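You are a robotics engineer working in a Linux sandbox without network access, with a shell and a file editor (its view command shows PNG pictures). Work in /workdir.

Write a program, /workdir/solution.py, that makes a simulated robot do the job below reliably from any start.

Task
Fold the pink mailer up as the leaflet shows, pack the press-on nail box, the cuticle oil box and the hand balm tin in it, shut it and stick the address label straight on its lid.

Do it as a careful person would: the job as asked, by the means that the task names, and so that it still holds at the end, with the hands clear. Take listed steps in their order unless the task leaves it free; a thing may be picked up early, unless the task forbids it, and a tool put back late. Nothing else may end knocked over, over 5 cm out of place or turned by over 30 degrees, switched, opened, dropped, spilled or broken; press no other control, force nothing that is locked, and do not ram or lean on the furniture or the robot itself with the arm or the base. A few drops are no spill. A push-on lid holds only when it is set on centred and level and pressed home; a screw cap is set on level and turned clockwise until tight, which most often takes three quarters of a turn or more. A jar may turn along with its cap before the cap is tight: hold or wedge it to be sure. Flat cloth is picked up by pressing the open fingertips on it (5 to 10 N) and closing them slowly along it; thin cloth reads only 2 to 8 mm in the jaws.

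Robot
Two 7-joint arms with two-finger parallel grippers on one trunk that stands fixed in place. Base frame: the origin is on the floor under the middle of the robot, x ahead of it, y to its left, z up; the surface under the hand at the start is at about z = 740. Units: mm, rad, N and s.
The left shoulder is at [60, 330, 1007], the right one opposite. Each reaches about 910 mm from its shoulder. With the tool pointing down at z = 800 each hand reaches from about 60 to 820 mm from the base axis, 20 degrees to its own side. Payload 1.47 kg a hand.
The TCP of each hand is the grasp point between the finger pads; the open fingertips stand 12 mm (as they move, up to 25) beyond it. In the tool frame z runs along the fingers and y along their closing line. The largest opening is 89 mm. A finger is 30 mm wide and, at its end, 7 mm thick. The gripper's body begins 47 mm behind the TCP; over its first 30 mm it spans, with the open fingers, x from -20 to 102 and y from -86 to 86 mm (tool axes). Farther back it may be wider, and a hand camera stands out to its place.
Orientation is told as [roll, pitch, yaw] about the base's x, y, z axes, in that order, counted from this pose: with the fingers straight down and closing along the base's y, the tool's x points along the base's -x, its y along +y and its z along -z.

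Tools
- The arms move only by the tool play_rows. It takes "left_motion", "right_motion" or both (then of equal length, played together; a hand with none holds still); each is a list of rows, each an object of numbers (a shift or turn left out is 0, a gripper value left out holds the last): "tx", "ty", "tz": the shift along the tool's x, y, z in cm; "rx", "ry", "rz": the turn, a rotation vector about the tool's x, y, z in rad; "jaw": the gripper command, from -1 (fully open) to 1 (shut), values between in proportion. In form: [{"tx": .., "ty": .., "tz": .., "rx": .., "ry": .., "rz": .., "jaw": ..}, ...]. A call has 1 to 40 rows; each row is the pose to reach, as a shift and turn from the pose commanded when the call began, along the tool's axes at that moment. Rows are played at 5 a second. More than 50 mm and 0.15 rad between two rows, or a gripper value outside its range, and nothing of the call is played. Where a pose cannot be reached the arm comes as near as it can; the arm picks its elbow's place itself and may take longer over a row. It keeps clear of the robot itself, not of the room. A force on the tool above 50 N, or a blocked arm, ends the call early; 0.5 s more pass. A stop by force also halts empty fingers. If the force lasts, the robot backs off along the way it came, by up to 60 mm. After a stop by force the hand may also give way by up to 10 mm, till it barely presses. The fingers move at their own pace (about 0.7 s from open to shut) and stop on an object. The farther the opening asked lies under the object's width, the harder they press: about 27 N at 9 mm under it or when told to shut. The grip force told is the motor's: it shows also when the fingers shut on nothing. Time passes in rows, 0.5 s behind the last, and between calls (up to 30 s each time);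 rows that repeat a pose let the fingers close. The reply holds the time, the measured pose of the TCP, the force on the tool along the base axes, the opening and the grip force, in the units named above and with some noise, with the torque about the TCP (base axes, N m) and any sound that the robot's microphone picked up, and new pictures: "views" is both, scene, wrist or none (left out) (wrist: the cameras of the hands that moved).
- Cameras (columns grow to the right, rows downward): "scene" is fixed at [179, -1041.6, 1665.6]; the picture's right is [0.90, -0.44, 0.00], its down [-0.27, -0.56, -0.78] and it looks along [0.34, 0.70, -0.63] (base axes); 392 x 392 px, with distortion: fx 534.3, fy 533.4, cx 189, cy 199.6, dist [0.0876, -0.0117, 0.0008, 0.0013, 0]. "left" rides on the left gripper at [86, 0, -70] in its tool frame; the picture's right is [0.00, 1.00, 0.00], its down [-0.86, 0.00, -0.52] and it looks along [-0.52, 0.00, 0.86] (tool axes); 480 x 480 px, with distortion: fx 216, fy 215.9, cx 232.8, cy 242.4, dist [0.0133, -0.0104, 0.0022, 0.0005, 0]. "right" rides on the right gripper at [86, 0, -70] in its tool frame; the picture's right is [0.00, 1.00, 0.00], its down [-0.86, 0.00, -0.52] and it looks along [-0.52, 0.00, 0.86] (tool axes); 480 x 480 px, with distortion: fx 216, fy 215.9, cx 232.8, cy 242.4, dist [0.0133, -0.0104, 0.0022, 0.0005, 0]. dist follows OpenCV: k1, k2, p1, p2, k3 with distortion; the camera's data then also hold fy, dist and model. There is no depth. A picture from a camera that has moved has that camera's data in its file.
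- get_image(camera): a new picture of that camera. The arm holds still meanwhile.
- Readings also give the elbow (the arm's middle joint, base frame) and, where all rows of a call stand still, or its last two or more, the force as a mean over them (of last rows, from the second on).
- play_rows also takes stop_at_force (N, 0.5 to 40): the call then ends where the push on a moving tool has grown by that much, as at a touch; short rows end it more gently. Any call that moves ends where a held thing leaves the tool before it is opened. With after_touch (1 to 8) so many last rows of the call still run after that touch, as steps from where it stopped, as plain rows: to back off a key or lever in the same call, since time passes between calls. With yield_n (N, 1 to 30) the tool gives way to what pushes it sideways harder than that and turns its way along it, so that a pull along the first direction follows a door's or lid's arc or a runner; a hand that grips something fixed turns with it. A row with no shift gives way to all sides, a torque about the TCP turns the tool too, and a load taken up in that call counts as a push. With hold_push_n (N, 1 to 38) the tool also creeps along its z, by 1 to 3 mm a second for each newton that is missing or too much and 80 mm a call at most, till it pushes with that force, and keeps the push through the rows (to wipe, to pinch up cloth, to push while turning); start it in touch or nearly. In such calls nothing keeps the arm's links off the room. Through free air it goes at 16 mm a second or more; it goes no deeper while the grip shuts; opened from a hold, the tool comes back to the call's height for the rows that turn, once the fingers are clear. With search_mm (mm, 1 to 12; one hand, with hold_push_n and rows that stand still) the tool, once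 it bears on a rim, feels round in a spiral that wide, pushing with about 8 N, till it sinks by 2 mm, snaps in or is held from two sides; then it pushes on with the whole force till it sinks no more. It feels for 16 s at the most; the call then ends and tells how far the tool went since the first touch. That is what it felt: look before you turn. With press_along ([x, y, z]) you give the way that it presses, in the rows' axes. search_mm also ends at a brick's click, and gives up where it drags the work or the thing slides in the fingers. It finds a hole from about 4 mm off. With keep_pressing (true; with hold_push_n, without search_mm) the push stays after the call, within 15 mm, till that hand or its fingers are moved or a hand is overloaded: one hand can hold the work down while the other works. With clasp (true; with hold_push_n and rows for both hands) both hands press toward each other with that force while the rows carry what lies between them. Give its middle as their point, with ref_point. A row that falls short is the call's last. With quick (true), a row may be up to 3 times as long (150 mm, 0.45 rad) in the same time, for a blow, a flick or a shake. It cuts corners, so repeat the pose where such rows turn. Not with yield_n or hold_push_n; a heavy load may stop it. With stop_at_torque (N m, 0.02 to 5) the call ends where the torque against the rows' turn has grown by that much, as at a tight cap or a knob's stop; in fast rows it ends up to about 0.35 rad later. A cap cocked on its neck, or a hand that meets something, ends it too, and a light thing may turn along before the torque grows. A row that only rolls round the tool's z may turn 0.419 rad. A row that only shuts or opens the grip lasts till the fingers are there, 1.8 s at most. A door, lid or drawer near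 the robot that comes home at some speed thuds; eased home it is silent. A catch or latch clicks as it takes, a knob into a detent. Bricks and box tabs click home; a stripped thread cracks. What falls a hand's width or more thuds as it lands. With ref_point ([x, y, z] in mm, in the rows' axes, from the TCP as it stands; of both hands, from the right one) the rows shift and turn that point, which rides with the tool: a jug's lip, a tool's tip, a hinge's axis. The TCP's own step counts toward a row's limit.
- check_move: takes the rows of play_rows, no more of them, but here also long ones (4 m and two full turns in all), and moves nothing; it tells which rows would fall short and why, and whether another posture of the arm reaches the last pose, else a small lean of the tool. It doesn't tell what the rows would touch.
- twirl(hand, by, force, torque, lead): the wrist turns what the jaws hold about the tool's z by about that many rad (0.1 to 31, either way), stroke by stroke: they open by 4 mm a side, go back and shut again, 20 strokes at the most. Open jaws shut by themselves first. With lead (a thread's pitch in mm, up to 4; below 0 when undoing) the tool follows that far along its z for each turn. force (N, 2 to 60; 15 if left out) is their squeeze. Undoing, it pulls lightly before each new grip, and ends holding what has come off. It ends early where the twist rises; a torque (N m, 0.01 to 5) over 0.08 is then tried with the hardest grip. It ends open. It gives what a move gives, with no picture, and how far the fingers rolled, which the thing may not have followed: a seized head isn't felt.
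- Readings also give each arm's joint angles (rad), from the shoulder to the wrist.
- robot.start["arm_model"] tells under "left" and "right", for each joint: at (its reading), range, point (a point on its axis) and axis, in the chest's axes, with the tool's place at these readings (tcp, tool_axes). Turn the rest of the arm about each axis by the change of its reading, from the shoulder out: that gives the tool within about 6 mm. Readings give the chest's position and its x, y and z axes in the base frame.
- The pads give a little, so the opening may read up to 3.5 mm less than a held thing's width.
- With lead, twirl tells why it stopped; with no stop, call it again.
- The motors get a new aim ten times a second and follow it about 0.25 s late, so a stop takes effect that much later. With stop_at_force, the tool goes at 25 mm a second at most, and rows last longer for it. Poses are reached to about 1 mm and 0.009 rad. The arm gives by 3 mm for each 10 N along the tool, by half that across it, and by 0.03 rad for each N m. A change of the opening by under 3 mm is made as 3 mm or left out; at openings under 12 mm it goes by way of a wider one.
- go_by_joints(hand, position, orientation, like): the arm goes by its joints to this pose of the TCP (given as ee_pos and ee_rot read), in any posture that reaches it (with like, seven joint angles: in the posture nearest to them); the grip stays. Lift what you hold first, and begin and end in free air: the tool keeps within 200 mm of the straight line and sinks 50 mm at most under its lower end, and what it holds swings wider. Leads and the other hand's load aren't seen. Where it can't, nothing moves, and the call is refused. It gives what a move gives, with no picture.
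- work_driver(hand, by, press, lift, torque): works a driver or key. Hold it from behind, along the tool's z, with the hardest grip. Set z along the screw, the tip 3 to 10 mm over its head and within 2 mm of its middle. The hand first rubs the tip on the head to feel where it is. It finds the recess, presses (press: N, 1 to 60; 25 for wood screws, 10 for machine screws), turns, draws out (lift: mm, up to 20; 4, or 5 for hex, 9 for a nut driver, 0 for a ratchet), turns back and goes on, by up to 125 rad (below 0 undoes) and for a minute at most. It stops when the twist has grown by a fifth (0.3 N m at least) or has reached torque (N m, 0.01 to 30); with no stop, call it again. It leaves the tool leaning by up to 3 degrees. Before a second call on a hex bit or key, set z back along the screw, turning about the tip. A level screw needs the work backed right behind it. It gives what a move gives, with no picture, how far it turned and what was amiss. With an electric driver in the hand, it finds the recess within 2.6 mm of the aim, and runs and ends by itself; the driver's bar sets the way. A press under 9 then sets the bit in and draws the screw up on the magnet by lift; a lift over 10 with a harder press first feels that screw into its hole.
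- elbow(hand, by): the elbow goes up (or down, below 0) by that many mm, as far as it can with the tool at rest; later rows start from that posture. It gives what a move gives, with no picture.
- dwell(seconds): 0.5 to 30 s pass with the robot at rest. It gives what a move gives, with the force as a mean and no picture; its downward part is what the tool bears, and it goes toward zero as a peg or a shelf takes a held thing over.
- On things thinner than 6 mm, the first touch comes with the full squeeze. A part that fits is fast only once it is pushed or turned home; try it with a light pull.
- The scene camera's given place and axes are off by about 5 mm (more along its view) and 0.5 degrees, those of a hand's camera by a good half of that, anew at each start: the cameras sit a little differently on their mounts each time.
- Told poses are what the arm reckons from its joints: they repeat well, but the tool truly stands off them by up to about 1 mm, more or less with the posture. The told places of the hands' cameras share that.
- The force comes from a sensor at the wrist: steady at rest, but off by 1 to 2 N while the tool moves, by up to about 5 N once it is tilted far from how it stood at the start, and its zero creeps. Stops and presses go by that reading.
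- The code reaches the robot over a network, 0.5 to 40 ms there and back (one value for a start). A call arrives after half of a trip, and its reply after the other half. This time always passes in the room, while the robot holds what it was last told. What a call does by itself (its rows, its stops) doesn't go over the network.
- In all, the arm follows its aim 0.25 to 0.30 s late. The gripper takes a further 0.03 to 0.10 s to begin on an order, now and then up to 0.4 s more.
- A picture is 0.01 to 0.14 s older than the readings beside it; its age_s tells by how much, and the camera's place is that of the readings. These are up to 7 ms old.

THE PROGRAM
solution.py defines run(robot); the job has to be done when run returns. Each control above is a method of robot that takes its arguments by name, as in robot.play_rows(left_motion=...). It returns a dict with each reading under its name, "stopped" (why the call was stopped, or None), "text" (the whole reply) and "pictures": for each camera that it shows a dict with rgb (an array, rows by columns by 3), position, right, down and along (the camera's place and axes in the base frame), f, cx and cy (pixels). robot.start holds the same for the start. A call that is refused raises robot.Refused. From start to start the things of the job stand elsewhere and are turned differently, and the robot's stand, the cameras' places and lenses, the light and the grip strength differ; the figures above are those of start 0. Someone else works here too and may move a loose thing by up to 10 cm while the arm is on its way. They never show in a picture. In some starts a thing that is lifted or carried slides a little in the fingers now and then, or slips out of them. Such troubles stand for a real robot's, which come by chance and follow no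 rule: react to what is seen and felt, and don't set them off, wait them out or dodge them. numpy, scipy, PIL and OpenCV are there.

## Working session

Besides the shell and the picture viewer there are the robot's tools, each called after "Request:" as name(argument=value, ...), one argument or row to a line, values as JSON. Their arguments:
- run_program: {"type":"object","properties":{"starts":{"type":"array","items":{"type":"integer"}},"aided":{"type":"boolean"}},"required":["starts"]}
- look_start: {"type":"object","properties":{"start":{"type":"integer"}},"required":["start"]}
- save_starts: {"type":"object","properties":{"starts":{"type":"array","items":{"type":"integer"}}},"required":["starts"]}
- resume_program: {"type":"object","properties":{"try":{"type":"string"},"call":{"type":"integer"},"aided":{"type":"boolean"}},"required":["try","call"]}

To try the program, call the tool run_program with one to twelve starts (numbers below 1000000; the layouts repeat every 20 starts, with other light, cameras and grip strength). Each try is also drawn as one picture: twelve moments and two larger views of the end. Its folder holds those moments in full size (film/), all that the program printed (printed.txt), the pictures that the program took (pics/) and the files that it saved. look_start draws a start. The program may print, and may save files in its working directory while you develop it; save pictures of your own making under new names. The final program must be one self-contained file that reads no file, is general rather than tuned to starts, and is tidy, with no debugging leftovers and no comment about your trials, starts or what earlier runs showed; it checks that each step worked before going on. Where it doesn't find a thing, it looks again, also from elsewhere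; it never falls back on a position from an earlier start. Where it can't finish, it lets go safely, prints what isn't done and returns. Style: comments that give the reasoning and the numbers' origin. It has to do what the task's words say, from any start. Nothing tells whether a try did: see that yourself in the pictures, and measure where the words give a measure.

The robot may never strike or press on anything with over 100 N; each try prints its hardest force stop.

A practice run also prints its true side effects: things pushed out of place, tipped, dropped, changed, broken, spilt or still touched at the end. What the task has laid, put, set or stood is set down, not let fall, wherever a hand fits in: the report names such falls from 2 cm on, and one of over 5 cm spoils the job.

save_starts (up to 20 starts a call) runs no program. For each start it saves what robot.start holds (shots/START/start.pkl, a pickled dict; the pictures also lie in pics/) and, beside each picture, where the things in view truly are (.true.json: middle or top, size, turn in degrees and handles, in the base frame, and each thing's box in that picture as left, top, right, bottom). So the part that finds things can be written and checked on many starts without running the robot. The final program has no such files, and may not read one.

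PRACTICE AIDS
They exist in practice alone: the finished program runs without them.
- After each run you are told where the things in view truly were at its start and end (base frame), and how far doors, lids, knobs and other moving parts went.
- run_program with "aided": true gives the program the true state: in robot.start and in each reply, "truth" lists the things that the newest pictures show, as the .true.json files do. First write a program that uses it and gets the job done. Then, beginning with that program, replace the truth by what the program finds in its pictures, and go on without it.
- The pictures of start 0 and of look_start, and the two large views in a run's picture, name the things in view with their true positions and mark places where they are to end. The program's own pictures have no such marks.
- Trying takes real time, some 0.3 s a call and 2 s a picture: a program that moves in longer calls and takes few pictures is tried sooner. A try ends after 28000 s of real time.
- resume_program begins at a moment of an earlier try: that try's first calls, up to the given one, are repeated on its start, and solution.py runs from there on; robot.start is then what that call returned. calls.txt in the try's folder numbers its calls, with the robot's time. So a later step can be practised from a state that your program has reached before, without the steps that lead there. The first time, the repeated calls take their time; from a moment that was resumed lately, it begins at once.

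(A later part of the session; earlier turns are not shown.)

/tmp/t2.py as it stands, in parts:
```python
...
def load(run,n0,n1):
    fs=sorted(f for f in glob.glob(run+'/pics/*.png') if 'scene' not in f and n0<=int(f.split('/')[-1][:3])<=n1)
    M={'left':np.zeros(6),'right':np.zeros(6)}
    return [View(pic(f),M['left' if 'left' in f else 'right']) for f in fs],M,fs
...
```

```bash
cd /workdir && for s in 21 30 33 23; do echo "######## $s"; python3 lc.py 067_$s "==== STEP 5" 40 | sed -E 's/ q\[[^]]*\]//g; s/ hand=.*//' | grep -v "inspect/" | cut -c1-200; done
```

```text
######## 21
==== STEP 5 roll the left side wall call 97
ROOM [ 496.8 -120.   740.3]
#98 slide:730 t=182.9  l4   |l[438 -80 799] F[0 0 2] w3.2/25 |r[478 -315 950] F[0 0 0] w88.8/0 T BW=55 FW=89 LBE=81 LFE=84 RBE=82 RFE=84 (498 -120 742 -90 0)
FIT pink mailer agree 381 like 0.99 [1.0, 0.99] x=496.7 y=-120.2 yaw=-89.8 back=53.4 lid=3.5 front=88.6 ERR [-1.3 -0.2  0.2]
#102 square_walls:1000/fly t=185.9  r5   |r[566 -218 855] F[-1 0 -1] w30.0/0 T L=6
#103 square_walls:1001 t=188.6  r7   |r[547 -215 803] F[0 0 -1] w2.8/25 T BW=55 RBE=90
#104 square_walls:1004 t=190.5  r7   |r[514 -215 787] F[0 0 1] w2.8/25 T BW=90 (497 -120 742 -90 0)
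#105 square_walls:1005 t=192.1  r5   |r[528 -215 797] F[0 -1 0] w2.8/25 T BW=75 (498 -120 742 -90 0)
#106 square_walls:1006/grip t=193.6  r4   |r[528 -215 797] F[0 0 0] w26.0/0 T BW=68 RBE=82 (498 -121 742 -90 0)
#107 square_walls:1007 t=195.5  r6   |r[500 -215 791] F[2 -1 0] w3.2/25 T BW=67 RBE=90 RFE=90 (497 -120 742 -90 0)
#108 square_walls:1008 t=198.1  r10 stop_at_force=38  |l[439 -80 799] F[3 -1 1] w3.6/25 |r[497 -213 776] F[-1 -3 27] w3.2/25 T BW=83 FW=92 RBE=92 RFE=92
#109 ease:284 t=198.8  r1   |l[438 -80 799] F[0 0 1] w3.2/25 |r[495 -215 775] F[3 -1 7] w3.2/25 T BW=84 RBE=90 RFE=90 (495 -120 742 -90 0)
#110 let_go:843/grip t=200.3  l4   |l[439 -80 799] F[0 0 1] w24.8/0 T (495 -120 741 -90 0)
#111 let_go:844 t=201.4  l2   |l[439 -56 864] F[0 0 1] w24.8/0 T (494 -120 741 -90 0)
FIT pink mailer agree 546 like 0.99 [0.99, 1.0] x=493.1 y=-118.9 yaw=-89.9 back=85.6 lid=3.2 front=88.0 ERR [-0.9  1.1  0.1]
#117 roll_side:1059/fly t=211.8  l7   |l[477 160 847] F[0 0 2] w0.0/23 T (493 -120 741 -90 0)
#118 roll_side:1060 t=213.3  l5r5   |l[478 104 767] F[0 0 1] w0.0/22 T LIW=7 LOW=9 LWT=8 (493 -119 743 -90 1)
#119 roll_side:1062 t=221.6  l36   |l[478 -33 782] F[0 -2 1] w31.2/0 T FW=91 LBE=90 LFE=90 LIW=67 LOW=90 LWT=89 (493 -120 741 -90 0)
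#120 locks:1039 t=223.7  l8   |l[479 -26 781] F[-2 5 7] w9.2/28 T LIW=110 LWT=70 RBE=91 RFE=91 (493 -121 741 -90 0)
#121 locks:1044 t=225.9  l4   |l[478 -29 778] F[0 -2 0] w36.4/1 T LBE=89 LIW=95 LOW=88 LWT=65
#122 locks:1039 t=228.0  l8   |l[479 -24 778] F[0 -1 0] w9.2/28 T LBE=90 LIW=111 LOW=90 LWT=69 RBE=90 RFE=90 (493 -119 742 -90 0)
#123 locks:1044 t=229.7  l4   |l[478 -24 778] F[1 -1 0] w36.4/0 T LBE=89 LIW=94 LOW=89 (493 -119 741 -90 0)
#124 locks:1046 t=232.3  l6   |l[478 -24 831] F[1 0 0] w0.0/21 T LBE=82 LFE=88 LIW=64 LOW=51 LWT=50
#125 locks:1047/press t=234.0  l6 push=15 keepFalse  |l[478 -28 827] F[-2 -1 14] w0.0/22 T LBE=90 LIW=67 LOW=54 LWT=51
#126 locks:1048 t=235.7  l4   |l[478 -20 827] F[1 0 1] w36.0/0 T LBE=102 LIW=66 LOW=60
#127 locks:1049 t=236.8  l1 stop_at_force=6 !! stopped in row 1 (left hand): touch |r[493 -214 775] F[0 0 0] w3.2/26 T LBE=105 LFE=89 LIW=62 LOW=62 LWT=55 (493 -119 742 -90 0)
#128 locks:1052 t=238.9  l6   |l[477 20 871] F[0 0 1] w50.0/0 T LOW=51 LWT=49
#129 roll_side:1059/fly t=241.0  l4   |l[476 161 848] F[0 0 2] w0.0/23 T BW=85 FW=92
#130 roll_side:1060 t=242.7  l5r5   |l[476 105 767] F[0 0 2] w0.0/23 |r[492 -215 775] F[-1 1 7] w3.2/25 T LOW=50 (492 -120 741 -90 0)
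#131 roll_side:1062 t=251.0  l36   |l[479 -50 801] F[1 -17 26] w38.4/12 |r[492 -212 774] F[0 4 5] w3.6/26 T LBE=88 LIW=116 LOW=82 LWT=11 RBE=88 RFE=88 (492 -115 741 -90 0)
#132 locks:1039 t=253.7  l8   |l[479 -46 801] F[-1 -14 31] w23.7/9 T LBE=89 LIW=123 LOW=85 LWT=9 RFE=87 (492 -114 741 -90 0)
#133 locks:1044 t=261.5  l4   |l[478 -40 790] F[2 -15 15] w38.8/6 |r[492 -210 775] F[-1 9 5] w4.3/26 T LIW=106 LOW=84 LWT=26 RBE=82 RFE=82 (491 -108 741 -90 0)
#134 locks:1039 t=263.6  l8   |l[478 -37 791] F[2 -17 15] w36.8/15 T LIW=107 RBE=79 RFE=79 (491 -104 741 -90 0)
#135 locks:1052 t=267.4  l6   |l[478 20 870] F[0 0 1] w49.6/0 |r[493 -214 775] F[-1 2 7] w4.8/27 T LIW=70 LOW=51 LWT=33 (491 -110 742 -89 0)
TROUBLE the left wall did not lock
#138 clear_hands:689/grip t=268.9  l4   |l[478 19 870] F[0 0 1] w71.5/0 T RFE=80
######## 30
==== STEP 5 roll the left side wall call 97
ROOM [ 496.6 -110.   740.6]
#98 slide:730 t=179.8  l3   |l[437 -70 799] F[0 0 2] w3.2/25 |r[478 -326 950] F[0 0 0] w88.8/0 T BW=54 FW=89 LBE=81 LFE=83 RBE=82 RFE=83 (496 -111 742 -90 0)
FIT pink mailer agree 480 like 0.99 [0.99, 0.99] x=495.6 y=-109.9 yaw=-90.1 back=52.2 lid=3.1 front=89.5 ERR [-0.4  0.1 -0.1]
#102 square_walls:1000/fly t=183.5  r5   |r[566 -208 855] F[0 0 0] w29.6/0 T BW=55 L=5
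#103 square_walls:1001 t=187.1  r7   |r[546 -205 803] F[1 -1 0] w2.9/24 T BW=54 FW=89 RBE=90
#104 square_walls:1004 t=189.0  r7   |r[512 -205 787] F[0 -1 0] w2.9/25 T BW=90 FW=90 (495 -110 742 -90 0)
#105 square_walls:1005 t=190.6  r5   |r[526 -205 797] F[0 0 0] w2.9/25 T BW=74 (496 -110 742 -90 0)
#106 square_walls:1006/grip t=192.1  r4   |r[526 -205 797] F[0 0 0] w26.0/0 T BW=68 RBE=82
#107 square_walls:1007 t=194.2  r6   |r[498 -205 792] F[0 -1 1] w3.2/25 T BW=67 FW=89 RBE=90 RFE=90
#108 square_walls:1008 t=196.8  r10 stop_at_force=38  |l[438 -69 799] F[3 1 1] w3.6/25 |r[496 -202 780] F[-1 -4 31] w3.2/26 T BW=81 FW=92 RBE=92 RFE=92 (495 -110 741 -90 0)
#109 ease:284 t=197.6  r1   |l[436 -69 799] F[0 3 2] w3.2/25 |r[493 -204 779] F[4 -1 10] w3.2/25 T RBE=91 RFE=91 (493 -110 742 -90 0)
#110 let_go:843/grip t=199.1  l4   |l[437 -70 799] F[0 1 0] w24.8/0 T RBE=90 RFE=90 (493 -110 741 -90 0)
#111 let_go:844 t=200.1  l2   |l[436 -45 865] F[0 1 0] w24.8/0
FIT pink mailer agree 531 like 0.99 [0.99, 0.99] x=493.5 y=-109.2 yaw=-90.4 back=84.1 lid=1.1 front=88.0 ERR [ 1.5  0.8 -0.4]
#117 roll_side:1059/fly t=210.4  l7   |l[480 170 848] F[0 1 0] w0.0/23
#118 roll_side:1060 t=211.9  l5r5   |l[480 114 768] F[0 2 0] w0.0/23 |r[491 -204 779] F[-1 -2 11] w3.2/25 T LIW=8 LOW=7 LWT=9 (491 -110 743 -90 1)
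#119 roll_side:1062 t=219.7  l36   |l[479 -24 782] F[0 0 2] w29.2/1 T FW=91 LBE=89 LFE=90 LIW=88 LOW=89 LWT=69 (490 -110 741 -90 0)
#120 locks:1039 t=221.8  l8   |l[480 -16 779] F[-1 7 4] w9.2/24 T LBE=90 LIW=111 LOW=90 RBE=91 RFE=91 (491 -111 741 -90 0)
#121 locks:1044 t=224.0  l4   |l[479 -19 779] F[-1 0 0] w36.4/0 T FW=92 LBE=89 LIW=99 LOW=89 LWT=61
#122 locks:1039 t=226.1  l8   |l[479 -14 779] F[0 1 0] w9.2/28 T LBE=90 LIW=118 LOW=90 LWT=62 RBE=90 RFE=90 (491 -110 742 -90 0)
#123 locks:1044 t=227.7  l4   |l[479 -15 779] F[0 0 2] w36.4/0 T LBE=89 LIW=104 LOW=89 LWT=59 (491 -109 741 -90 0)
#124 locks:1046 t=230.2  l6   |l[480 -12 832] F[-2 4 4] w9.6/28 T LBE=81 LFE=88 LIW=66 LOW=37 LWT=49
#125 locks:1047/press t=232.0  l6 push=15 keepFalse  |l[480 -14 826] F[-4 6 14] w8.8/28 |r[491 -204 778] F[1 -1 8] w3.2/25 T LBE=86 LFE=87 LIW=67 LOW=35 LWT=56
#126 locks:1048 t=233.5  l4   |l[478 -15 830] F[0 0 1] w35.6/0 T LBE=81 LFE=88 LIW=72 LOW=37 LWT=41
#127 locks:1049 t=234.8  l1 stop_at_force=6 !! stopped in row 1 (left hand): touch |l[478 -15 822] F[-1 1 1] w36.0/0 |r[491 -204 778] F[0 0 0] w3.2/25 T LFE=87 LIW=80 LOW=34 LWT=43 (491 -109 742 -90 0
#128 locks:1052 t=236.7  l6   |l[479 28 872] F[0 1 0] w50.1/0 T LIW=65 LWT=38
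#129 roll_side:1059/fly t=238.2  l4   |l[480 170 847] F[0 1 0] w0.0/20
#130 roll_side:1060 t=239.8  l5r5   |l[481 114 767] F[0 1 1] w0.0/20 |r[491 -204 778] F[-2 0 10] w3.2/25 T LOW=40
#131 roll_side:1062 t=248.1  l36   |l[480 -30 790] F[0 -7 11] w66.4/8 |r[489 -200 775] F[-1 8 4] w4.4/26 T LBE=107 LFE=89 LIW=86 LOW=62 LWT=33 RBE=83 RFE=83 (491 -99 741 -91 0)
#132 locks:1039 t=250.2  l8   |l[480 -23 785] F[0 -3 8] w68.8/5 T LBE=85 LFE=88 LOW=58 LWT=34 RBE=82 RFE=82
#133 locks:1044 t=251.9  l4  !! stopped in row 1 (left hand): the held thing left the tool |l[480 -26 789] F[-1 -1 6] w64.0/6 |r[489 -200 776] F[0 3 0] w3.6/26 T FW=91 LBE=87 LIW=85 RBE=87 RFE=87 (491
#134 locks:1044 t=253.3  l4   |l[480 -24 784] F[0 -4 13] w66.0/4 T FW=92 LBE=84 LIW=84 LOW=56 LWT=36 RBE=88 RFE=88 (491 -104 742 -91 0)
#135 locks:1039 t=255.1  l8  !! stopped in row 3 (left hand): the held thing left the tool |l[480 -19 785] F[-1 0 7] w70.5/2 T FW=91 LBE=86 LIW=83 LOW=54 (490 -103 741 -91 0)
#136 locks:1039 t=256.8  l6   |l[480 -17 782] F[0 -3 8] w71.2/4 T LBE=84 LOW=53 RBE=89 (490 -103 742 -91 0)
#137 locks:1052 t=263.9  l6  !! stopped in row 6 (left hand): the held thing left the tool |l[479 16 838] F[0 1 0] w50.8/1 |r[489 -199 776] F[0 0 0] w3.2/25 T LBE=82 LIW=66 LOW=42 LWT=38 RBE=90 RFE=90
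######## 33
==== STEP 5 roll the left side wall call 97
ROOM [447.   40.  740.5]
#98 slide:730 t=181.6  l6   |l[388 80 800] F[0 -1 1] w3.0/25 |r[427 -120 950] F[0 0 0] w88.9/0 T BW=56 FW=89 LBE=82 LFE=83 RBE=83 RFE=84 (448 39 742 -90 1)
FIT pink mailer agree 441 like 0.99 [0.99, 0.99] x=447.6 y=39.1 yaw=-89.9 back=52.0 lid=1.4 front=89.2 ERR [ 0.6 -0.9  0.1]
#102 square_walls:1000/fly t=184.3  r5   |r[519 -59 854] F[0 0 0] w29.6/0 T L=5 (447 40 742 -90 0)
#103 square_walls:1001 t=186.8  r7   |r[499 -56 804] F[-1 1 0] w2.7/25 T BW=55 RBE=90 (448 39 742 -90 0)
#104 square_walls:1004 t=188.8  r7   |r[464 -56 787] F[-2 1 0] w2.7/25 T BW=91
#105 square_walls:1005 t=190.3  r5   |r[478 -56 797] F[-2 1 0] w2.7/25 T BW=75
#106 square_walls:1006/grip t=191.9  r4   |r[478 -56 797] F[0 0 0] w25.8/0 T BW=69 RBE=83 (447 40 742 -90 0)
#107 square_walls:1007 t=194.7  r6   |r[450 -56 792] F[-2 0 1] w3.0/25 T BW=68 RBE=89 RFE=89 (448 40 742 -90 0)
#108 square_walls:1008 t=197.2  r10 stop_at_force=38  |l[389 80 798] F[3 -1 0] w3.4/26 |r[448 -53 777] F[2 -3 24] w3.0/26 T BW=83 FW=92 RBE=91 RFE=92 (446 41 742 -89 0)
#109 ease:284 t=198.0  r1   |r[445 -55 776] F[1 0 9] w3.0/25 T BW=84 RBE=90 RFE=90 (445 40 742 -90 0)
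#110 let_go:843/grip t=199.5  l4   |l[387 80 799] F[0 0 0] w24.7/0 T (445 40 741 -90 0)
#111 let_go:844 t=200.5  l2   |l[387 104 864] F[0 -1 0] w24.7/0
FIT pink mailer agree 636 like 0.99 [0.99, 0.99] x=445.6 y=41.0 yaw=-90.0 back=85.5 lid=1.8 front=88.2 ERR [0.6 1.  0. ]
#117 roll_side:1059/fly t=210.9  l7   |l[430 320 848] F[0 0 0] w0.0/23 T (445 40 741 -90 0)
#118 roll_side:1060 t=212.5  l5r5   |l[430 264 768] F[0 0 0] w0.0/23 T LIW=8 LOW=8 LWT=9 (444 40 743 -89 1)
#119 roll_side:1062 t=220.2  l36   |l[430 127 781] F[0 -2 0] w28.9/1 T FW=91 LBE=90 LFE=90 LIW=64 LOW=90 LWT=93 (444 40 741 -90 0)
#120 locks:1039 t=222.4  l8   |l[431 134 782] F[-2 6 8] w9.1/27 T LIW=110 LWT=70 (445 38 741 -90 0)
#121 locks:1044 t=224.8  l4   |l[431 130 779] F[0 -1 0] w36.5/1 T LBE=89 LIW=92 LOW=88 LWT=67 RFE=91
#122 locks:1039 t=227.0  l8   |l[430 136 779] F[0 -1 0] w9.1/28 T LBE=90 LIW=111 LOW=90 LWT=69 RFE=90 (445 40 742 -90 0)
#123 locks:1044 t=228.5  l4   |l[430 136 779] F[0 -1 0] w36.5/1 T LBE=89 LIW=94 LOW=89 (445 40 741 -90 0)
#124 locks:1046 t=231.1  l6   |l[431 136 832] F[0 -1 0] w0.0/21 T LBE=83 LFE=88 LIW=63 LOW=51 LWT=51 (444 41 741 -90 0)
#125 locks:1047/press t=232.9  l6 push=15 keepFalse  |l[431 132 826] F[-3 -2 15] w0.0/22 |r[444 -55 775] F[1 1 6] w3.0/25 T LBE=89 LIW=68 LOW=54 RBE=89 RFE=89
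#126 locks:1048 t=234.4  l4   |l[430 139 830] F[0 -1 0] w36.1/0 T LBE=84 LIW=66 LOW=53 LWT=52
#127 locks:1049 t=235.6  l1 stop_at_force=6 !! stopped in row 1 (left hand): touch |r[444 -55 775] F[0 0 0] w3.0/26 T LBE=87 LIW=73 LOW=55 LWT=46 RBE=90 RFE=90 (444 40 741 -90 0)
#128 locks:1052 t=237.7  l6   |l[430 180 871] F[0 -1 0] w50.2/0 T LIW=63 LOW=51 LWT=48 (444 40 742 -90 0)
#129 roll_side:1059/fly t=239.9  l4   |l[431 321 848] F[0 -1 0] w0.0/22 T BW=86 FW=92
#130 roll_side:1060 t=241.6  l5r5   |l[431 266 767] F[0 0 0] w0.0/21 |r[444 -54 774] F[0 1 5] w3.0/25 T LOW=50 (444 41 742 -90 0)
#131 roll_side:1062 t=249.4  l36   |l[432 119 790] F[1 -15 12] w58.9/10 |r[442 -51 774] F[1 8 2] w5.7/26 T LBE=88 LFE=89 LIW=103 LOW=78 LWT=19 RBE=79 RFE=79 (444 53 742 -91 0)
#132 locks:1039 t=251.6  l8   |l[432 124 786] F[-1 -10 13] w62.7/8 T LIW=94 LOW=76 LWT=28 RFE=78 (444 54 741 -91 0)
#133 locks:1044 t=253.5  l4  !! stopped in row 1 (left hand): the held thing left the tool |l[432 119 792] F[-1 -1 6] w56.2/2 |r[443 -52 776] F[0 3 0] w4.6/26 T FW=91 LBE=89 LIW=86 LOW=77 LWT=36 RBE=8
#134 locks:1044 t=254.9  l4   |l[432 123 786] F[0 -13 15] w61.6/7 |r[442 -50 776] F[0 7 0] w4.6/26 T LBE=87 LIW=91 LWT=32 (444 52 742 -90 0)
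#135 locks:1039 t=257.0  l8   |l[431 127 786] F[0 -15 14] w61.6/8 T LBE=88 RBE=78 RFE=78 (444 56 742 -90 0)
#136 locks:1052 t=259.0  l6  !! stopped in row 1 (left hand): the held thing left the tool |l[432 123 794] F[-2 0 6] w57.4/1 |r[442 -52 775] F[1 1 0] w4.9/27 T LBE=94 LIW=85 LOW=80 LWT=36 RBE=79 (444 
#137 locks:1052 t=261.6  l6   |l[430 180 868] F[0 -1 0] w50.5/0 |r[443 -51 778] F[0 1 4] w3.0/25 T LFE=85 LIW=64 LOW=51 LWT=41 RBE=89 RFE=89 (444 44 741 -90 0)
######## 23
==== STEP 5 roll the left side wall call 96
ROOM [445.8 -25.  740.2]
#97 slide:730 t=185.6  l7   |l[386 15 799] F[0 0 1] w3.1/26 |r[430 -171 950] F[0 0 0] w88.8/0 T BW=56 FW=89 LBE=81 LFE=85 RBE=82 RFE=83 (446 -24 742 -90 0)
FIT pink mailer agree 438 like 0.99 [0.99, 0.99] x=445.1 y=-24.8 yaw=-90.2 back=52.8 lid=2.7 front=88.7 ERR [-0.9 -1.8 -0.2]
#101 square_walls:1000/fly t=188.2  r5   |r[515 -123 855] F[1 0 1] w29.5/0 T L=5 (447 -24 742 -90 0)
#102 square_walls:1001 t=190.9  r7   |r[496 -120 803] F[0 2 0] w3.1/25 T BW=55 RBE=90 (447 -25 742 -90 0)
#103 square_walls:1004 t=193.0  r7   |r[462 -120 786] F[-1 2 -1] w2.9/25 T BW=90 (446 -24 742 -90 0)
#104 square_walls:1005 t=194.6  r5   |r[476 -120 797] F[-1 3 0] w3.1/25 T BW=74 (447 -24 742 -90 0)
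#105 square_walls:1006/grip t=196.4  r4   |r[476 -120 797] F[0 0 0] w25.9/0 T BW=68 RBE=82 (446 -24 742 -90 0)
#106 square_walls:1007 t=198.9  r6   |r[448 -120 792] F[0 1 0] w3.1/25 T BW=67 RBE=89 RFE=89
#107 square_walls:1008 t=201.5  r10 stop_at_force=38  |l[388 15 799] F[4 -1 0] w3.6/25 |r[445 -117 778] F[1 -2 28] w3.1/26 T BW=81 FW=92 RBE=91 RFE=91 (445 -23 742 -89 0)
#108 ease:284 t=202.3  r1   |r[443 -118 777] F[2 0 11] w3.1/25 T BW=82 RBE=90 RFE=90 (444 -23 742 -90 0)
#109 let_go:843/grip t=203.8  l4   |l[386 15 799] F[0 0 0] w24.8/0
#110 let_go:844 t=204.8  l2   |l[386 40 864] F[0 0 0] w24.8/0
FIT pink mailer agree 549 like 1.0 [0.99, 1.0] x=443.0 y=-24.8 yaw=-90.2 back=84.0 lid=1.3 front=88.0 ERR [-1.  -1.8 -0.2]
#116 roll_side:1059/fly t=215.0  l7   |l[429 254 847] F[1 -1 0] w0.0/23 T (443 -24 742 -90 0)
#117 roll_side:1060 t=216.7  l5r5   |l[429 198 767] F[1 0 -1] w0.0/22 T LIW=7 LOW=9 LWT=8 (443 -24 743 -89 1)
#118 roll_side:1062 t=224.5  l36   |l[429 61 782] F[0 0 2] w29.5/1 T LBE=90 LFE=90 LIW=91 LOW=90 LWT=64 (443 -24 741 -90 0)
#119 locks:1039 t=226.7  l8   |l[430 69 779] F[-1 9 7] w9.2/22 |r[442 -120 777] F[0 -2 10] w3.1/25 T LIW=116 RBE=91 RFE=91 (443 -25 741 -90 0)
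#120 locks:1044 t=228.7  l4   |l[428 64 779] F[0 -1 1] w36.4/1 T LBE=89 LIW=102 LOW=89 LWT=57
#121 locks:1039 t=230.9  l8   |l[428 70 779] F[0 2 0] w9.2/28 T LBE=90 LIW=121 LOW=90 LWT=59 (443 -24 742 -90 0)
#122 locks:1044 t=232.7  l4   |l[428 70 779] F[0 -1 1] w36.4/0 T LBE=89 LIW=107 LOW=89 LWT=54 (443 -24 741 -90 0)
#123 locks:1046 t=235.0  l6   |l[428 72 832] F[0 3 4] w9.6/28 T LBE=81 LFE=88 LIW=70 LOW=39 LWT=45 RBE=90 RFE=90
#124 locks:1047/press t=236.8  l6 push=15 keepFalse  |l[429 66 829] F[-2 -2 17] w0.0/22 T LBE=89 LIW=81 LOW=38 LWT=42
#125 locks:1048 t=238.6  l4   |l[427 74 827] F[0 0 0] w36.0/0 T LBE=80 LIW=75 LOW=37 LWT=38
#126 locks:1049 t=239.8  l1 stop_at_force=6 !! stopped in row 1 (left hand): touch |l[428 72 821] F[0 0 1] w36.0/0 |r[441 -119 776] F[0 0 0] w3.1/25 T LBE=81 LIW=82 LOW=36 LWT=41
#127 locks:1052 t=241.7  l6   |l[428 114 872] F[0 0 0] w49.9/0 T LIW=68 LWT=35 (443 -24 742 -90 0)
#128 roll_side:1059/fly t=243.2  l4   |l[428 254 847] F[1 0 0] w0.0/23 T BW=83 (443 -23 742 -90 0)
#129 roll_side:1060 t=244.8  l5r5   |l[428 198 767] F[1 0 0] w0.0/23 |r[442 -118 776] F[0 0 8] w2.9/25 T LOW=40
#130 roll_side:1062 t=252.0  l36  !! stopped in row 34 (left hand): the force on the tool passed its limit at 54 N (the readings are from after the stop) |l[430 47 819] F[0 0 3] w30.0/0 |r[442 -119 77
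TROUBLE a move was stopped: stopped in row 34 (left hand): the force on the tool passed its limit at 54 N (the readings are from after the stop); the commanded pose is now the measured one
#133 clear_hands:689/grip t=254.1  l4   |l[431 47 820] F[0 -1 2] w53.2/0 T LBE=88 LOW=62 LWT=38
#134 clear_hands:690 t=255.1  l2   |l[429 57 886] F[1 0 0] w52.0/0 T LIW=68 LWT=35 (444 -23 742 -90 0)
#135 clear_hands:691/hover/fly t=256.9  l6   |l[414 265 995] F[0 0 0] w88.8/0 T BW=90 LFE=88 (443 -23 742 -90 0)
#136 clear_hands:691/hover/turn:261 t=262.1 go_by_joints 
#137 clear_hands:689/grip t=263.7  r4   |r[441 -119 773] F[0 0 0] w24.8/0 T BW=68 FW=41 LBE=82 RBE=82 RFE=83 (443 -23 741 -90 0)
```

```bash
cd /workdir && python3 lc.py 067_36 "==== STEP 2" 90 | sed -E 's/ q\[[^]]*\]//g; s/ hand=.*//' | cut -c1-230; cat runs/067_start36/printed.txt | tail -20; ls runs/067_start36
```

```text
==== STEP 2 raise the back wall call 42
#43 ease:284 t=74.2  l1   |l[360 118 802] F[2 -1 3] w3.2/14 |r[385 -212 995] F[0 0 0] w88.4/0 T FW=88 (421 81 741 -90 0)
FIT pink mailer agree 801 like 0.99 [0.98, 0.99] x=420.9 y=79.0 yaw=-90.2 front=87.3 ERR [-0.1 -2.  -0.2]
ROOM [352.4  50.  739.9]
#46 slide:730 t=76.2  l6   |l[291 90 801] F[2 0 4] w3.2/14 T FW=89 (351 53 742 -90 1)
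#47 crease_back_wall:913 t=77.8  l5   |l[305 90 850] F[1 0 0] w3.2/13 T BW=2 FW=82 (360 52 779 -90 10)
#48 pin:850/fly t=79.9  r7   |r[539 -18 808] F[1 0 0] w0.0/21 T BW=3 FW=81 L=2 (360 52 779 -90 11)
#49 pin:851 t=80.6  r1   |r[540 -18 775] F[1 1 2] w0.0/21 T BW=5 FW=77 L=6 TF=3 (359 52 774 -90 15)
#50 pin:852/press t=82.4  r6 push=25 keepTrue  |l[305 90 850] F[4 0 -2] w3.2/14 |r[539 -19 770] F[-10 -5 25] w0.0/20 T BW=6 FW=73 L=12 (359 52 772 -90 18)
#51 crease_back_wall:915 t=86.7  l19   |l[485 91 906] F[2 0 8] w3.2/14 |r[541 -18 770] F[-6 -3 24] w0.0/20 T BW=115 FW=-8 (443 54 795 -91 115)
#52 crease_back_wall:918 t=88.5  r6   |r[525 -179 903] F[0 1 0] w0.0/21 T FW=-9 L=3 (443 54 795 -91 116)
#53 crease_back_wall:919 t=90.5  l7   |l[542 91 867] F[4 0 11] w3.2/14 T FW=-22 LOW=-2 L=7 (460 53 783 -90 145)
ROOM [397.4 -80.  739.9]
#54 crease_back_wall:921 t=97.3  l31   |l[334 -37 799] F[-6 10 5] w6.4/16 T BW=2 FW=95 RBE=2 RFE=-4 ROW=3 (392 -57 746 -84 3)
TROUBLE the front wall slipped out of the fingers
#57 clear_hands:689/grip t=99.7  l4   |l[334 -36 799] F[1 -1 0] w28.4/0 T BW=13 FW=50 (413 -53 751 -83 9)
#58 clear_hands:690 t=100.7  l2   |l[341 -16 865] F[1 0 0] w28.0/0 T FW=33 (416 -49 764 -85 22)
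#59 clear_hands:691/hover/fly t=102.5  l6   |l[368 210 995] F[0 0 0] w88.4/0 T BW=22 L=3
#60 clear_hands:689/grip t=104.0  r4   |r[525 -180 903] F[0 0 0] w22.0/0
#61 clear_hands:690 t=105.0  r2   |r[544 -205 965] F[0 1 0] w22.0/0
#62 clear_hands:691/hover/fly t=107.5  r6   |r[369 -370 996] F[0 0 0] w88.8/0
SEARCH pink mailer score 0.48 moved [-42.  99.] ERR [-60.6  68.  -33. ] ([416.0, -49.0, 764.0], 22)
FIT pink mailer agree 105 like 0.65 [0.61, 0.7] x=367.4 y=1.5 yaw=-111.7 back=-4.7 front=94.6 lid=4.5 ERR [-48.6  50.5 -26.7]
SEARCH pink mailer score 0.52 moved [ 63. -69.] ERR [ 2.4 -1.  -1. ] ([416.0, -49.0, 764.0], 22)
FIT pink mailer agree 627 like 0.85 [0.84, 0.87] x=413.5 y=-49.7 yaw=-85.1 back=-2.5 front=95.5 lid=6.3 ERR [-2.5 -0.7 -0.1]
==== STEP 2 raise the back wall call 66
#67 take_wall:814/inspect/fly t=109.8  l3   |l[382 87 950] F[0 -1 0] w88.4/0
FIT pink mailer agree 645 like 0.86 [0.86, 0.87] x=413.3 y=-51.4 yaw=-85.1 front=93.8 ERR [-2.7 -2.4 -0.1]
#70 take_wall:817/fly t=111.4  l4   |l[350 1 850] F[1 -1 0] w69.6/0
#71 take_wall:818 t=112.5  l2   |l[352 -21 793] F[1 0 0] w69.6/0 T (416 -49 757 -85 15)
#72 take_wall:819 t=120.0  l7   |l[352 -18 799] F[1 0 1] w2.8/12 T FW=76 (412 -46 756 -85 14)
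#73 ease:284 t=120.7  l1  
FIT pink mailer agree 387 like 0.96 [0.93, 0.97] x=413.3 y=-42.9 yaw=-84.1 front=85.2 ERR [1.3 3.1 0.9]
ROOM [352.4  50.  739.9]
#76 slide:730 t=123.1  l8   |l[294 81 800] F[1 -1 1] w3.2/11 T (351 47 756 -91 14)
#77 crease_back_wall:913 t=124.7  l5   |l[310 82 849] F[1 0 0] w2.8/12 T BW=35 FW=56 (353 48 782 -91 39)
#78 pin:850/fly t=128.1  r10   |r[540 -20 810] F[0 1 0] w0.0/20 T BW=38 FW=54 L=4 (352 48 781 -91 40)
#79 pin:851 t=128.8  r1   |r[541 -20 775] F[0 0 0] w0.0/20 T BW=39 L=3 (351 48 781 -91 40)
#80 pin:852/press t=130.6  r6 push=25 keepTrue  |r[541 -21 770] F[-9 -6 25] w0.0/20 T BW=38 L=2
#81 crease_back_wall:915 t=135.0  l19   |l[488 81 898] F[-2 -1 0] w3.2/12 |r[542 -20 770] F[-6 -4 24] w0.0/20 T BW=92 FW=-17 L=34 (443 49 822 -92 126)
#82 crease_back_wall:918 t=137.5  r6   |r[528 -180 901] F[0 1 0] w0.0/20 T BW=87 FW=9 (470 48 812 -91 99)
#83 crease_back_wall:919 t=139.5  l7   |l[542 81 856] F[0 1 3] w2.8/11 T BW=129 FW=-7 L=12 (485 49 788 -92 132)
ROOM [397.4 -80.  739.9]
#84 crease_back_wall:921 t=146.3  l31   |l[335 -44 797] F[-12 14 5] w8.8/18 T FW=98 RBE=9 RFE=-12 (392 -62 759 -81 10)
TROUBLE the front wall slipped out of the fingers
#87 clear_hands:689/grip t=149.0  l4   |l[335 -44 798] F[1 0 0] w30.4/1 T BW=14 FW=55 (405 -57 754 -82 12)
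#88 clear_hands:690 t=150.0  l2   |l[349 -24 864] F[1 -1 0] w30.4/0 T FW=38 (415 -50 768 -85 27)
#89 clear_hands:691/hover/fly t=151.7  l6   |l[369 210 996] F[0 0 0] w88.8/0 T BW=26 FW=37 L=8 (416 -50 768 -85 27)
#90 clear_hands:691/hover/turn:261 t=153.2 go_by_joints 
#91 clear_hands:689/grip t=155.0  r4   |r[527 -180 901] F[0 0 0] w22.0/0
#92 clear_hands:690 t=155.9  r2   |r[546 -205 963] F[0 1 0] w22.0/0
#93 clear_hands:691/hover/fly t=158.5  r6   |r[367 -371 995] F[0 0 0] w88.8/0
SEARCH pink mailer score 0.48 moved [-54. 108.] ERR [-72.6  78.  -37. ] ([416.0, -50.0, 768.0], 27)
FIT pink mailer agree 75 like 0.54 [0.55, 0.54] x=343.4 y=23.3 yaw=-124.4 back=16.2 front=90.5 lid=10.0 ERR [-72.6  73.3 -39.4]
SEARCH pink mailer score 0.54 moved [ 48. -51.] ERR [-24.6  27.   -5. ] ([416.0, -50.0, 768.0], 27)
FIT pink mailer agree 636 like 0.88 [0.89, 0.87] x=409.5 y=-49.5 yaw=-85.1 back=-1.4 front=78.7 lid=9.9 ERR [-6.5  0.5 -0.1]
==== STEP 2 raise the back wall call 97
#98 take_wall:814/inspect/fly t=161.5  l3   |l[377 89 950] F[1 0 0] w88.8/0
FIT pink mailer agree 732 like 0.91 [0.92, 0.88] x=410.1 y=-51.6 yaw=-84.7 front=78.5 ERR [-5.9 -1.6  0.3]
#101 take_wall:817/fly t=164.2  l4   |l[346 0 849] F[1 0 0] w70.0/0
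#102 take_wall:818 t=165.1  l2   |l[348 -20 792] F[1 0 0] w70.0/0 T BW=25 (417 -50 750 -84 9)
#103 take_wall:819 t=172.3  l7   |l[348 -18 799] F[1 0 1] w2.8/10 T FW=86 (410 -45 745 -85 3)
#104 ease:284 t=173.1  l1  
FIT pink mailer agree 327 like 0.93 [0.89, 0.94] x=408.8 y=-44.5 yaw=-84.4 front=89.7 ERR [-1.2  0.5  0.6]
ROOM [352.4  50.  739.9]
#107 slide:730 t=175.5  l8   |l[294 83 799] F[2 0 1] w3.2/11 T (353 50 745 -90 4)
#108 crease_back_wall:913 t=177.1  l5   |l[306 82 848] F[1 0 0] w3.2/11 T BW=28 FW=62 (357 49 770 -90 29)
#109 pin:850/fly t=179.8  r10   |r[539 -19 809] F[0 0 0] w0.0/21 T FW=61 L=9
#110 pin:851 t=181.3  r1   |r[538 -20 774] F[1 0 1] w0.0/21 T FW=62 L=3
#111 pin:852/press t=183.1  r6 push=25 keepTrue  |r[538 -20 770] F[-10 -7 25] w0.0/20 T BW=27 (357 49 771 -90 28)
#112 crease_back_wall:915 t=187.6  l19   |l[485 82 900] F[0 -3 2] w2.8/11 T BW=112 FW=-17 L=8 (442 49 801 -91 121)
#113 crease_back_wall:918 t=189.3  r6   |l[485 83 899] F[0 1 2] w2.8/11 |r[525 -181 902] F[0 1 0] w0.0/21 T BW=113 FW=-16 L=9 (442 50 800 -90 121)
#114 crease_back_wall:919 t=191.3  l7   |l[539 82 859] F[2 0 5] w3.2/11 T BW=136 FW=-27 L=11 (463 49 785 -91 148)
ROOM [397.4 -80.  739.9]
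#115 crease_back_wall:921 t=198.1  l31   |l[330 -45 796] F[-12 8 3] w6.8/14 T BW=6 FW=88 RBE=3 RLW=-4 (389 -65 747 -83 5)
TROUBLE the front wall slipped out of the fingers
#118 clear_hands:689/grip t=200.8  l4   |l[330 -46 797] F[0 0 1] w29.2/1 T BW=14 FW=56 (395 -60 755 -85 14)
#119 clear_hands:690 t=201.9  l2   |l[340 -24 864] F[1 0 0] w28.8/0 T FW=30 (406 -52 774 -86 33)
#120 clear_hands:691/hover/fly t=203.6  l6   |l[368 210 996] F[1 0 0] w88.4/0 T BW=32 L=7
#121 clear_hands:689/grip t=206.2  r4   |r[526 -181 903] F[0 1 0] w22.0/0
#122 clear_hands:690 t=207.2  r2   |r[545 -206 965] F[0 0 0] w22.0/0
#123 clear_hands:691/hover/fly t=209.7  r6   |r[370 -370 996] F[0 0 0] w88.8/0 T FW=27
#124 clear_hands:691/hover/fly t=210.5  l1  
#125 clear_hands:691/hover/fly t=212.0  r1   |r[367 -370 995] F[0 0 0] w88.8/0

TROUBLE in 2 call 54
Could not raise the back wall: the front wall slipped out of the fingers.
TROUBLE in 2 call 84
Could not raise the back wall: the front wall slipped out of the fingers.
TROUBLE in 2 call 115
Could not raise the back wall: the front wall slipped out of the fingers.
Not done: raise the back wall, fold the left ears in, fold the right ears in, roll the left side wall, roll the right side wall, set the tray in place, pack the goods, fold the lid's flaps, shut the lid, lay the label on, press the label down.
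END
calls.txt
film
film.png
fits.pkl
log.txt
pics
printed.txt
solution.py
states.pkl
```

```bash
cd /workdir && cat src/c_models.py && python3 -c "
import json,glob
f=sorted(glob.glob('shots/16/*.true.json')+glob.glob('shots/16/pics/*.true.json'));print(f)
for t in json.load(open(f[-1])) if isinstance(json.load(open(f[-1])),list) else json.load(open(f[-1]))['things']:
    if 'centre' in t: print(t['name'],t['centre'],t.get('size'),t.get('yaw'))
"; grep -n "FIT address\|FIT label" runs/067_start36/log.txt | head; ls runs/067_start36/pics | grep png | head -40
```

```text
# ---------------------------------------------------------------- the things
# The mailer's frame: origin on the table under the middle of its floor, u to the right, v towards
# the lid, w up. Sizes are those of the flat blank; creases turn about the middle of the card.

CARD = 2.6
MID = CARD / 2
WALL_V, BACK_V, LID_V = 59.0, 118.0, 232.0       # creases: front and back wall, lid, tuck flap
EAR_U, WING_U = 94.8, 87.5                       # creases of the ears and of the lid's wings
OUTER_U, TOP_U, INNER_U = 98.2, 157.4, 164.0     # the three creases of a double side wall
FRONT, BACK = -1, 1                              # the sign of v at that end

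EAR = [(EAR_U, 61.2), (147, 61.2), (150, 64), (150, 100.3), (124.5, 113.9), (EAR_U, 116.3)]
WING = [(WING_U, 120), (100, 124), (114, 134), (126.3, 149), (137, 168), (137, 208.7), (WING_U, 226)]
FLAP = [(82.6, LID_V), (82.6, 268), (77, 278.5), (66, 285.5)]
INNER = [(INNER_U, 56.2), (221.3, 53.7), (221.3, 41), (224, 39), (224, 21), (221.3, 19)]
FLAT = {"front": 0.0, "back": 0.0, "lid": 0.0, "flap": 0.0,
        **{(part, side): 0.0 for part in ("front ear", "back ear", "outer", "top", "inner", "wing")
           for side in NAME}}


def frame_of(model):
    return Frame((model["x"], model["y"], model["z"]), model["yaw"])


def mailer_shape(model):
    """Both faces of every panel, for a model with the mailer's place and its creases' angles. The
    cut edges are left out: they show the brown flutes and pass for the table."""
    faces = []

    def panel(parent, axis, through, deg, outline):
        R, point = rot(axis, deg), vec(*through, MID)
        placed = parent[0] @ R, parent[0] @ (point - R @ point) + parent[1]
        turn = int(np.sign(cv2.contourArea(np.float32(outline), oriented=True)))
        for w, corners in ((0, outline[::-turn]), (CARD, outline[::turn])):
            faces.append(np.c_[corners, np.full(len(corners), w)] @ placed[0].T + placed[1])
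        return placed

    def strip(u0, u1, v0, v1):
        return np.array([(u0, v0), (u1, v0), (u1, v1), (u0, v1)], float)

    frame = frame_of(model)
    floor = panel((frame.R, frame.origin), Z, (0, 0), 0, strip(-OUTER_U, OUTER_U, -WALL_V, WALL_V))
    front = panel(floor, -X, (0, -WALL_V), model["front"], strip(-EAR_U, EAR_U, -BACK_V, -WALL_V))
    back = panel(floor, X, (0, WALL_V), model["back"], strip(-EAR_U, EAR_U, WALL_V, BACK_V))
    lid = panel(back, X, (0, BACK_V), model["lid"], strip(-WING_U, WING_U, BACK_V, LID_V))
    panel(lid, X, (0, LID_V), model["flap"], np.r_[FLAP, FLAP[::-1] * vec(-1, 1)])
    for s in NAME:
        up, mirror = -s * Y, vec(s, 1)
        outer = panel(floor, up, (s * OUTER_U, 0), model["outer", s], strip(OUTER_U, TOP_U, -60.3, 60.3) * mirror)
        top = panel(outer, up, (s * TOP_U, 0), model["top", s], strip(TOP_U, INNER_U, -56.2, 56.2) * mirror)
        panel(top, up, (s * INNER_U, 0), model["inner", s], np.r_[INNER, INNER[::-1] * vec(1, -1)] * mirror)
        panel(front, up, (s * EAR_U, 0), model["front ear", s], EAR * vec(s, -1))
        panel(back, up, (s * EAR_U, 0), model["back ear", s], EAR * mirror)
        panel(lid, up, (s * WING_U, 0), model["wing", s], WING * mirror)
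    return faces


class Block(NamedTuple):
    """A thing that is an upright prism of one colour; its long side is its u axis."""
    name: str
    colour: Colour
    length: float
    width: float
    height: float
    round: bool = False

    def outline(self):
        if self.round:
            return np.c_[cos_sin(np.arange(0, 360, 18))] * self.width / 2
        return vec((1, 1), (-1, 1), (-1, -1), (1, -1)) * (self.length / 2, self.width / 2)

    def shape(self, model):
        frame = frame_of(model)
        foot = self.outline() @ frame.R[:, :2].T + frame.origin
        top = foot + Z * self.height
        sides = [vec(foot[i - 1], foot[i], top[i], top[i - 1]) for i in range(len(foot))]
        return [top] + (sides if self.height else [])

    def border(self, model):
        """Points all round its top."""
        top = self.shape(model)[0]
        return edge_points([top], 5)[0] @ top


NAILS = Block("press-on nail box", PURPLE, 85, 52, 17)
OIL = Block("cuticle oil box", YELLOW, 80, 26, 20)
TIN = Block("hand balm tin", TEAL, 50, 50, 18, round=True)
GOODS = NAILS, OIL, TIN
LABEL = Block("address label", WHITE, 96, 64, 0)
FEEDER = Block("label feeder", None, 120, 118, 75)
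FEEDER_BEHIND = 51.0                             # from the label's middle to the feeder's
['shots/16/pics/000_left.true.json', 'shots/16/pics/000_right.true.json', 'shots/16/pics/000_scene.true.json']
pink mailer [496.0, 41.0, 741.0] [196.0, 118.0, 3.0] -95.0
press-on nail box [462.0, 344.0, 748.0] [85.0, 52.0, 17.0] 173.0
cuticle oil box [575.0, 414.0, 750.0] [80.0, 26.0, 20.0] -143.0
hand balm tin [626.0, 315.0, 749.0] [50.0, 50.0, 18.0] -91.0
address label [517.0, -253.0, 815.0] [96.0, 64.0, 0.0] -77.0
pink mailer right outer wall [483.0, -87.0, 741.0] None None
pink mailer right wall top [480.0, -119.0, 741.0] None None
pink mailer right front ear [397.0, -71.0, 741.0] None None
pink mailer right inner wall [477.0, -151.0, 741.0] None None
pink mailer right back ear [571.0, -88.0, 741.0] None None
pink mailer front wall [408.0, 49.0, 741.0] None None
label feeder [567.0, -242.0, 777.0] [120.0, 118.0, 75.0] -77.0
pink mailer back wall [584.0, 32.0, 741.0] None None
pink mailer left inner wall [514.0, 233.0, 741.0] None None
pink mailer right lid wing [661.0, -84.0, 741.0] None None
37:FIT address label agree 136 like 0.99  x=517.1 y=-253.5 yaw=-77.3 ERR [ 0.1 -0.5 -0.3] 
000_left.png
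000_right.png
000_scene.png
005_left.png
006_right.png
009_left.png
010_right.png
012_left.png
013_right.png
016_left.png
017_right.png
019_left.png
020_right.png
023_left.png
024_right.png
029_left.png
030_right.png
048_left.png
049_right.png
055_right.png
056_left.png
069_left.png
070_right.png
078_left.png
079_right.png
080_left.png
082_right.png
084_left.png
085_right.png
091_right.png
092_left.png
105_left.png
106_right.png
115_left.png
116_right.png
117_left.png
118_right.png
120_left.png
121_right.png
128_right.png
```

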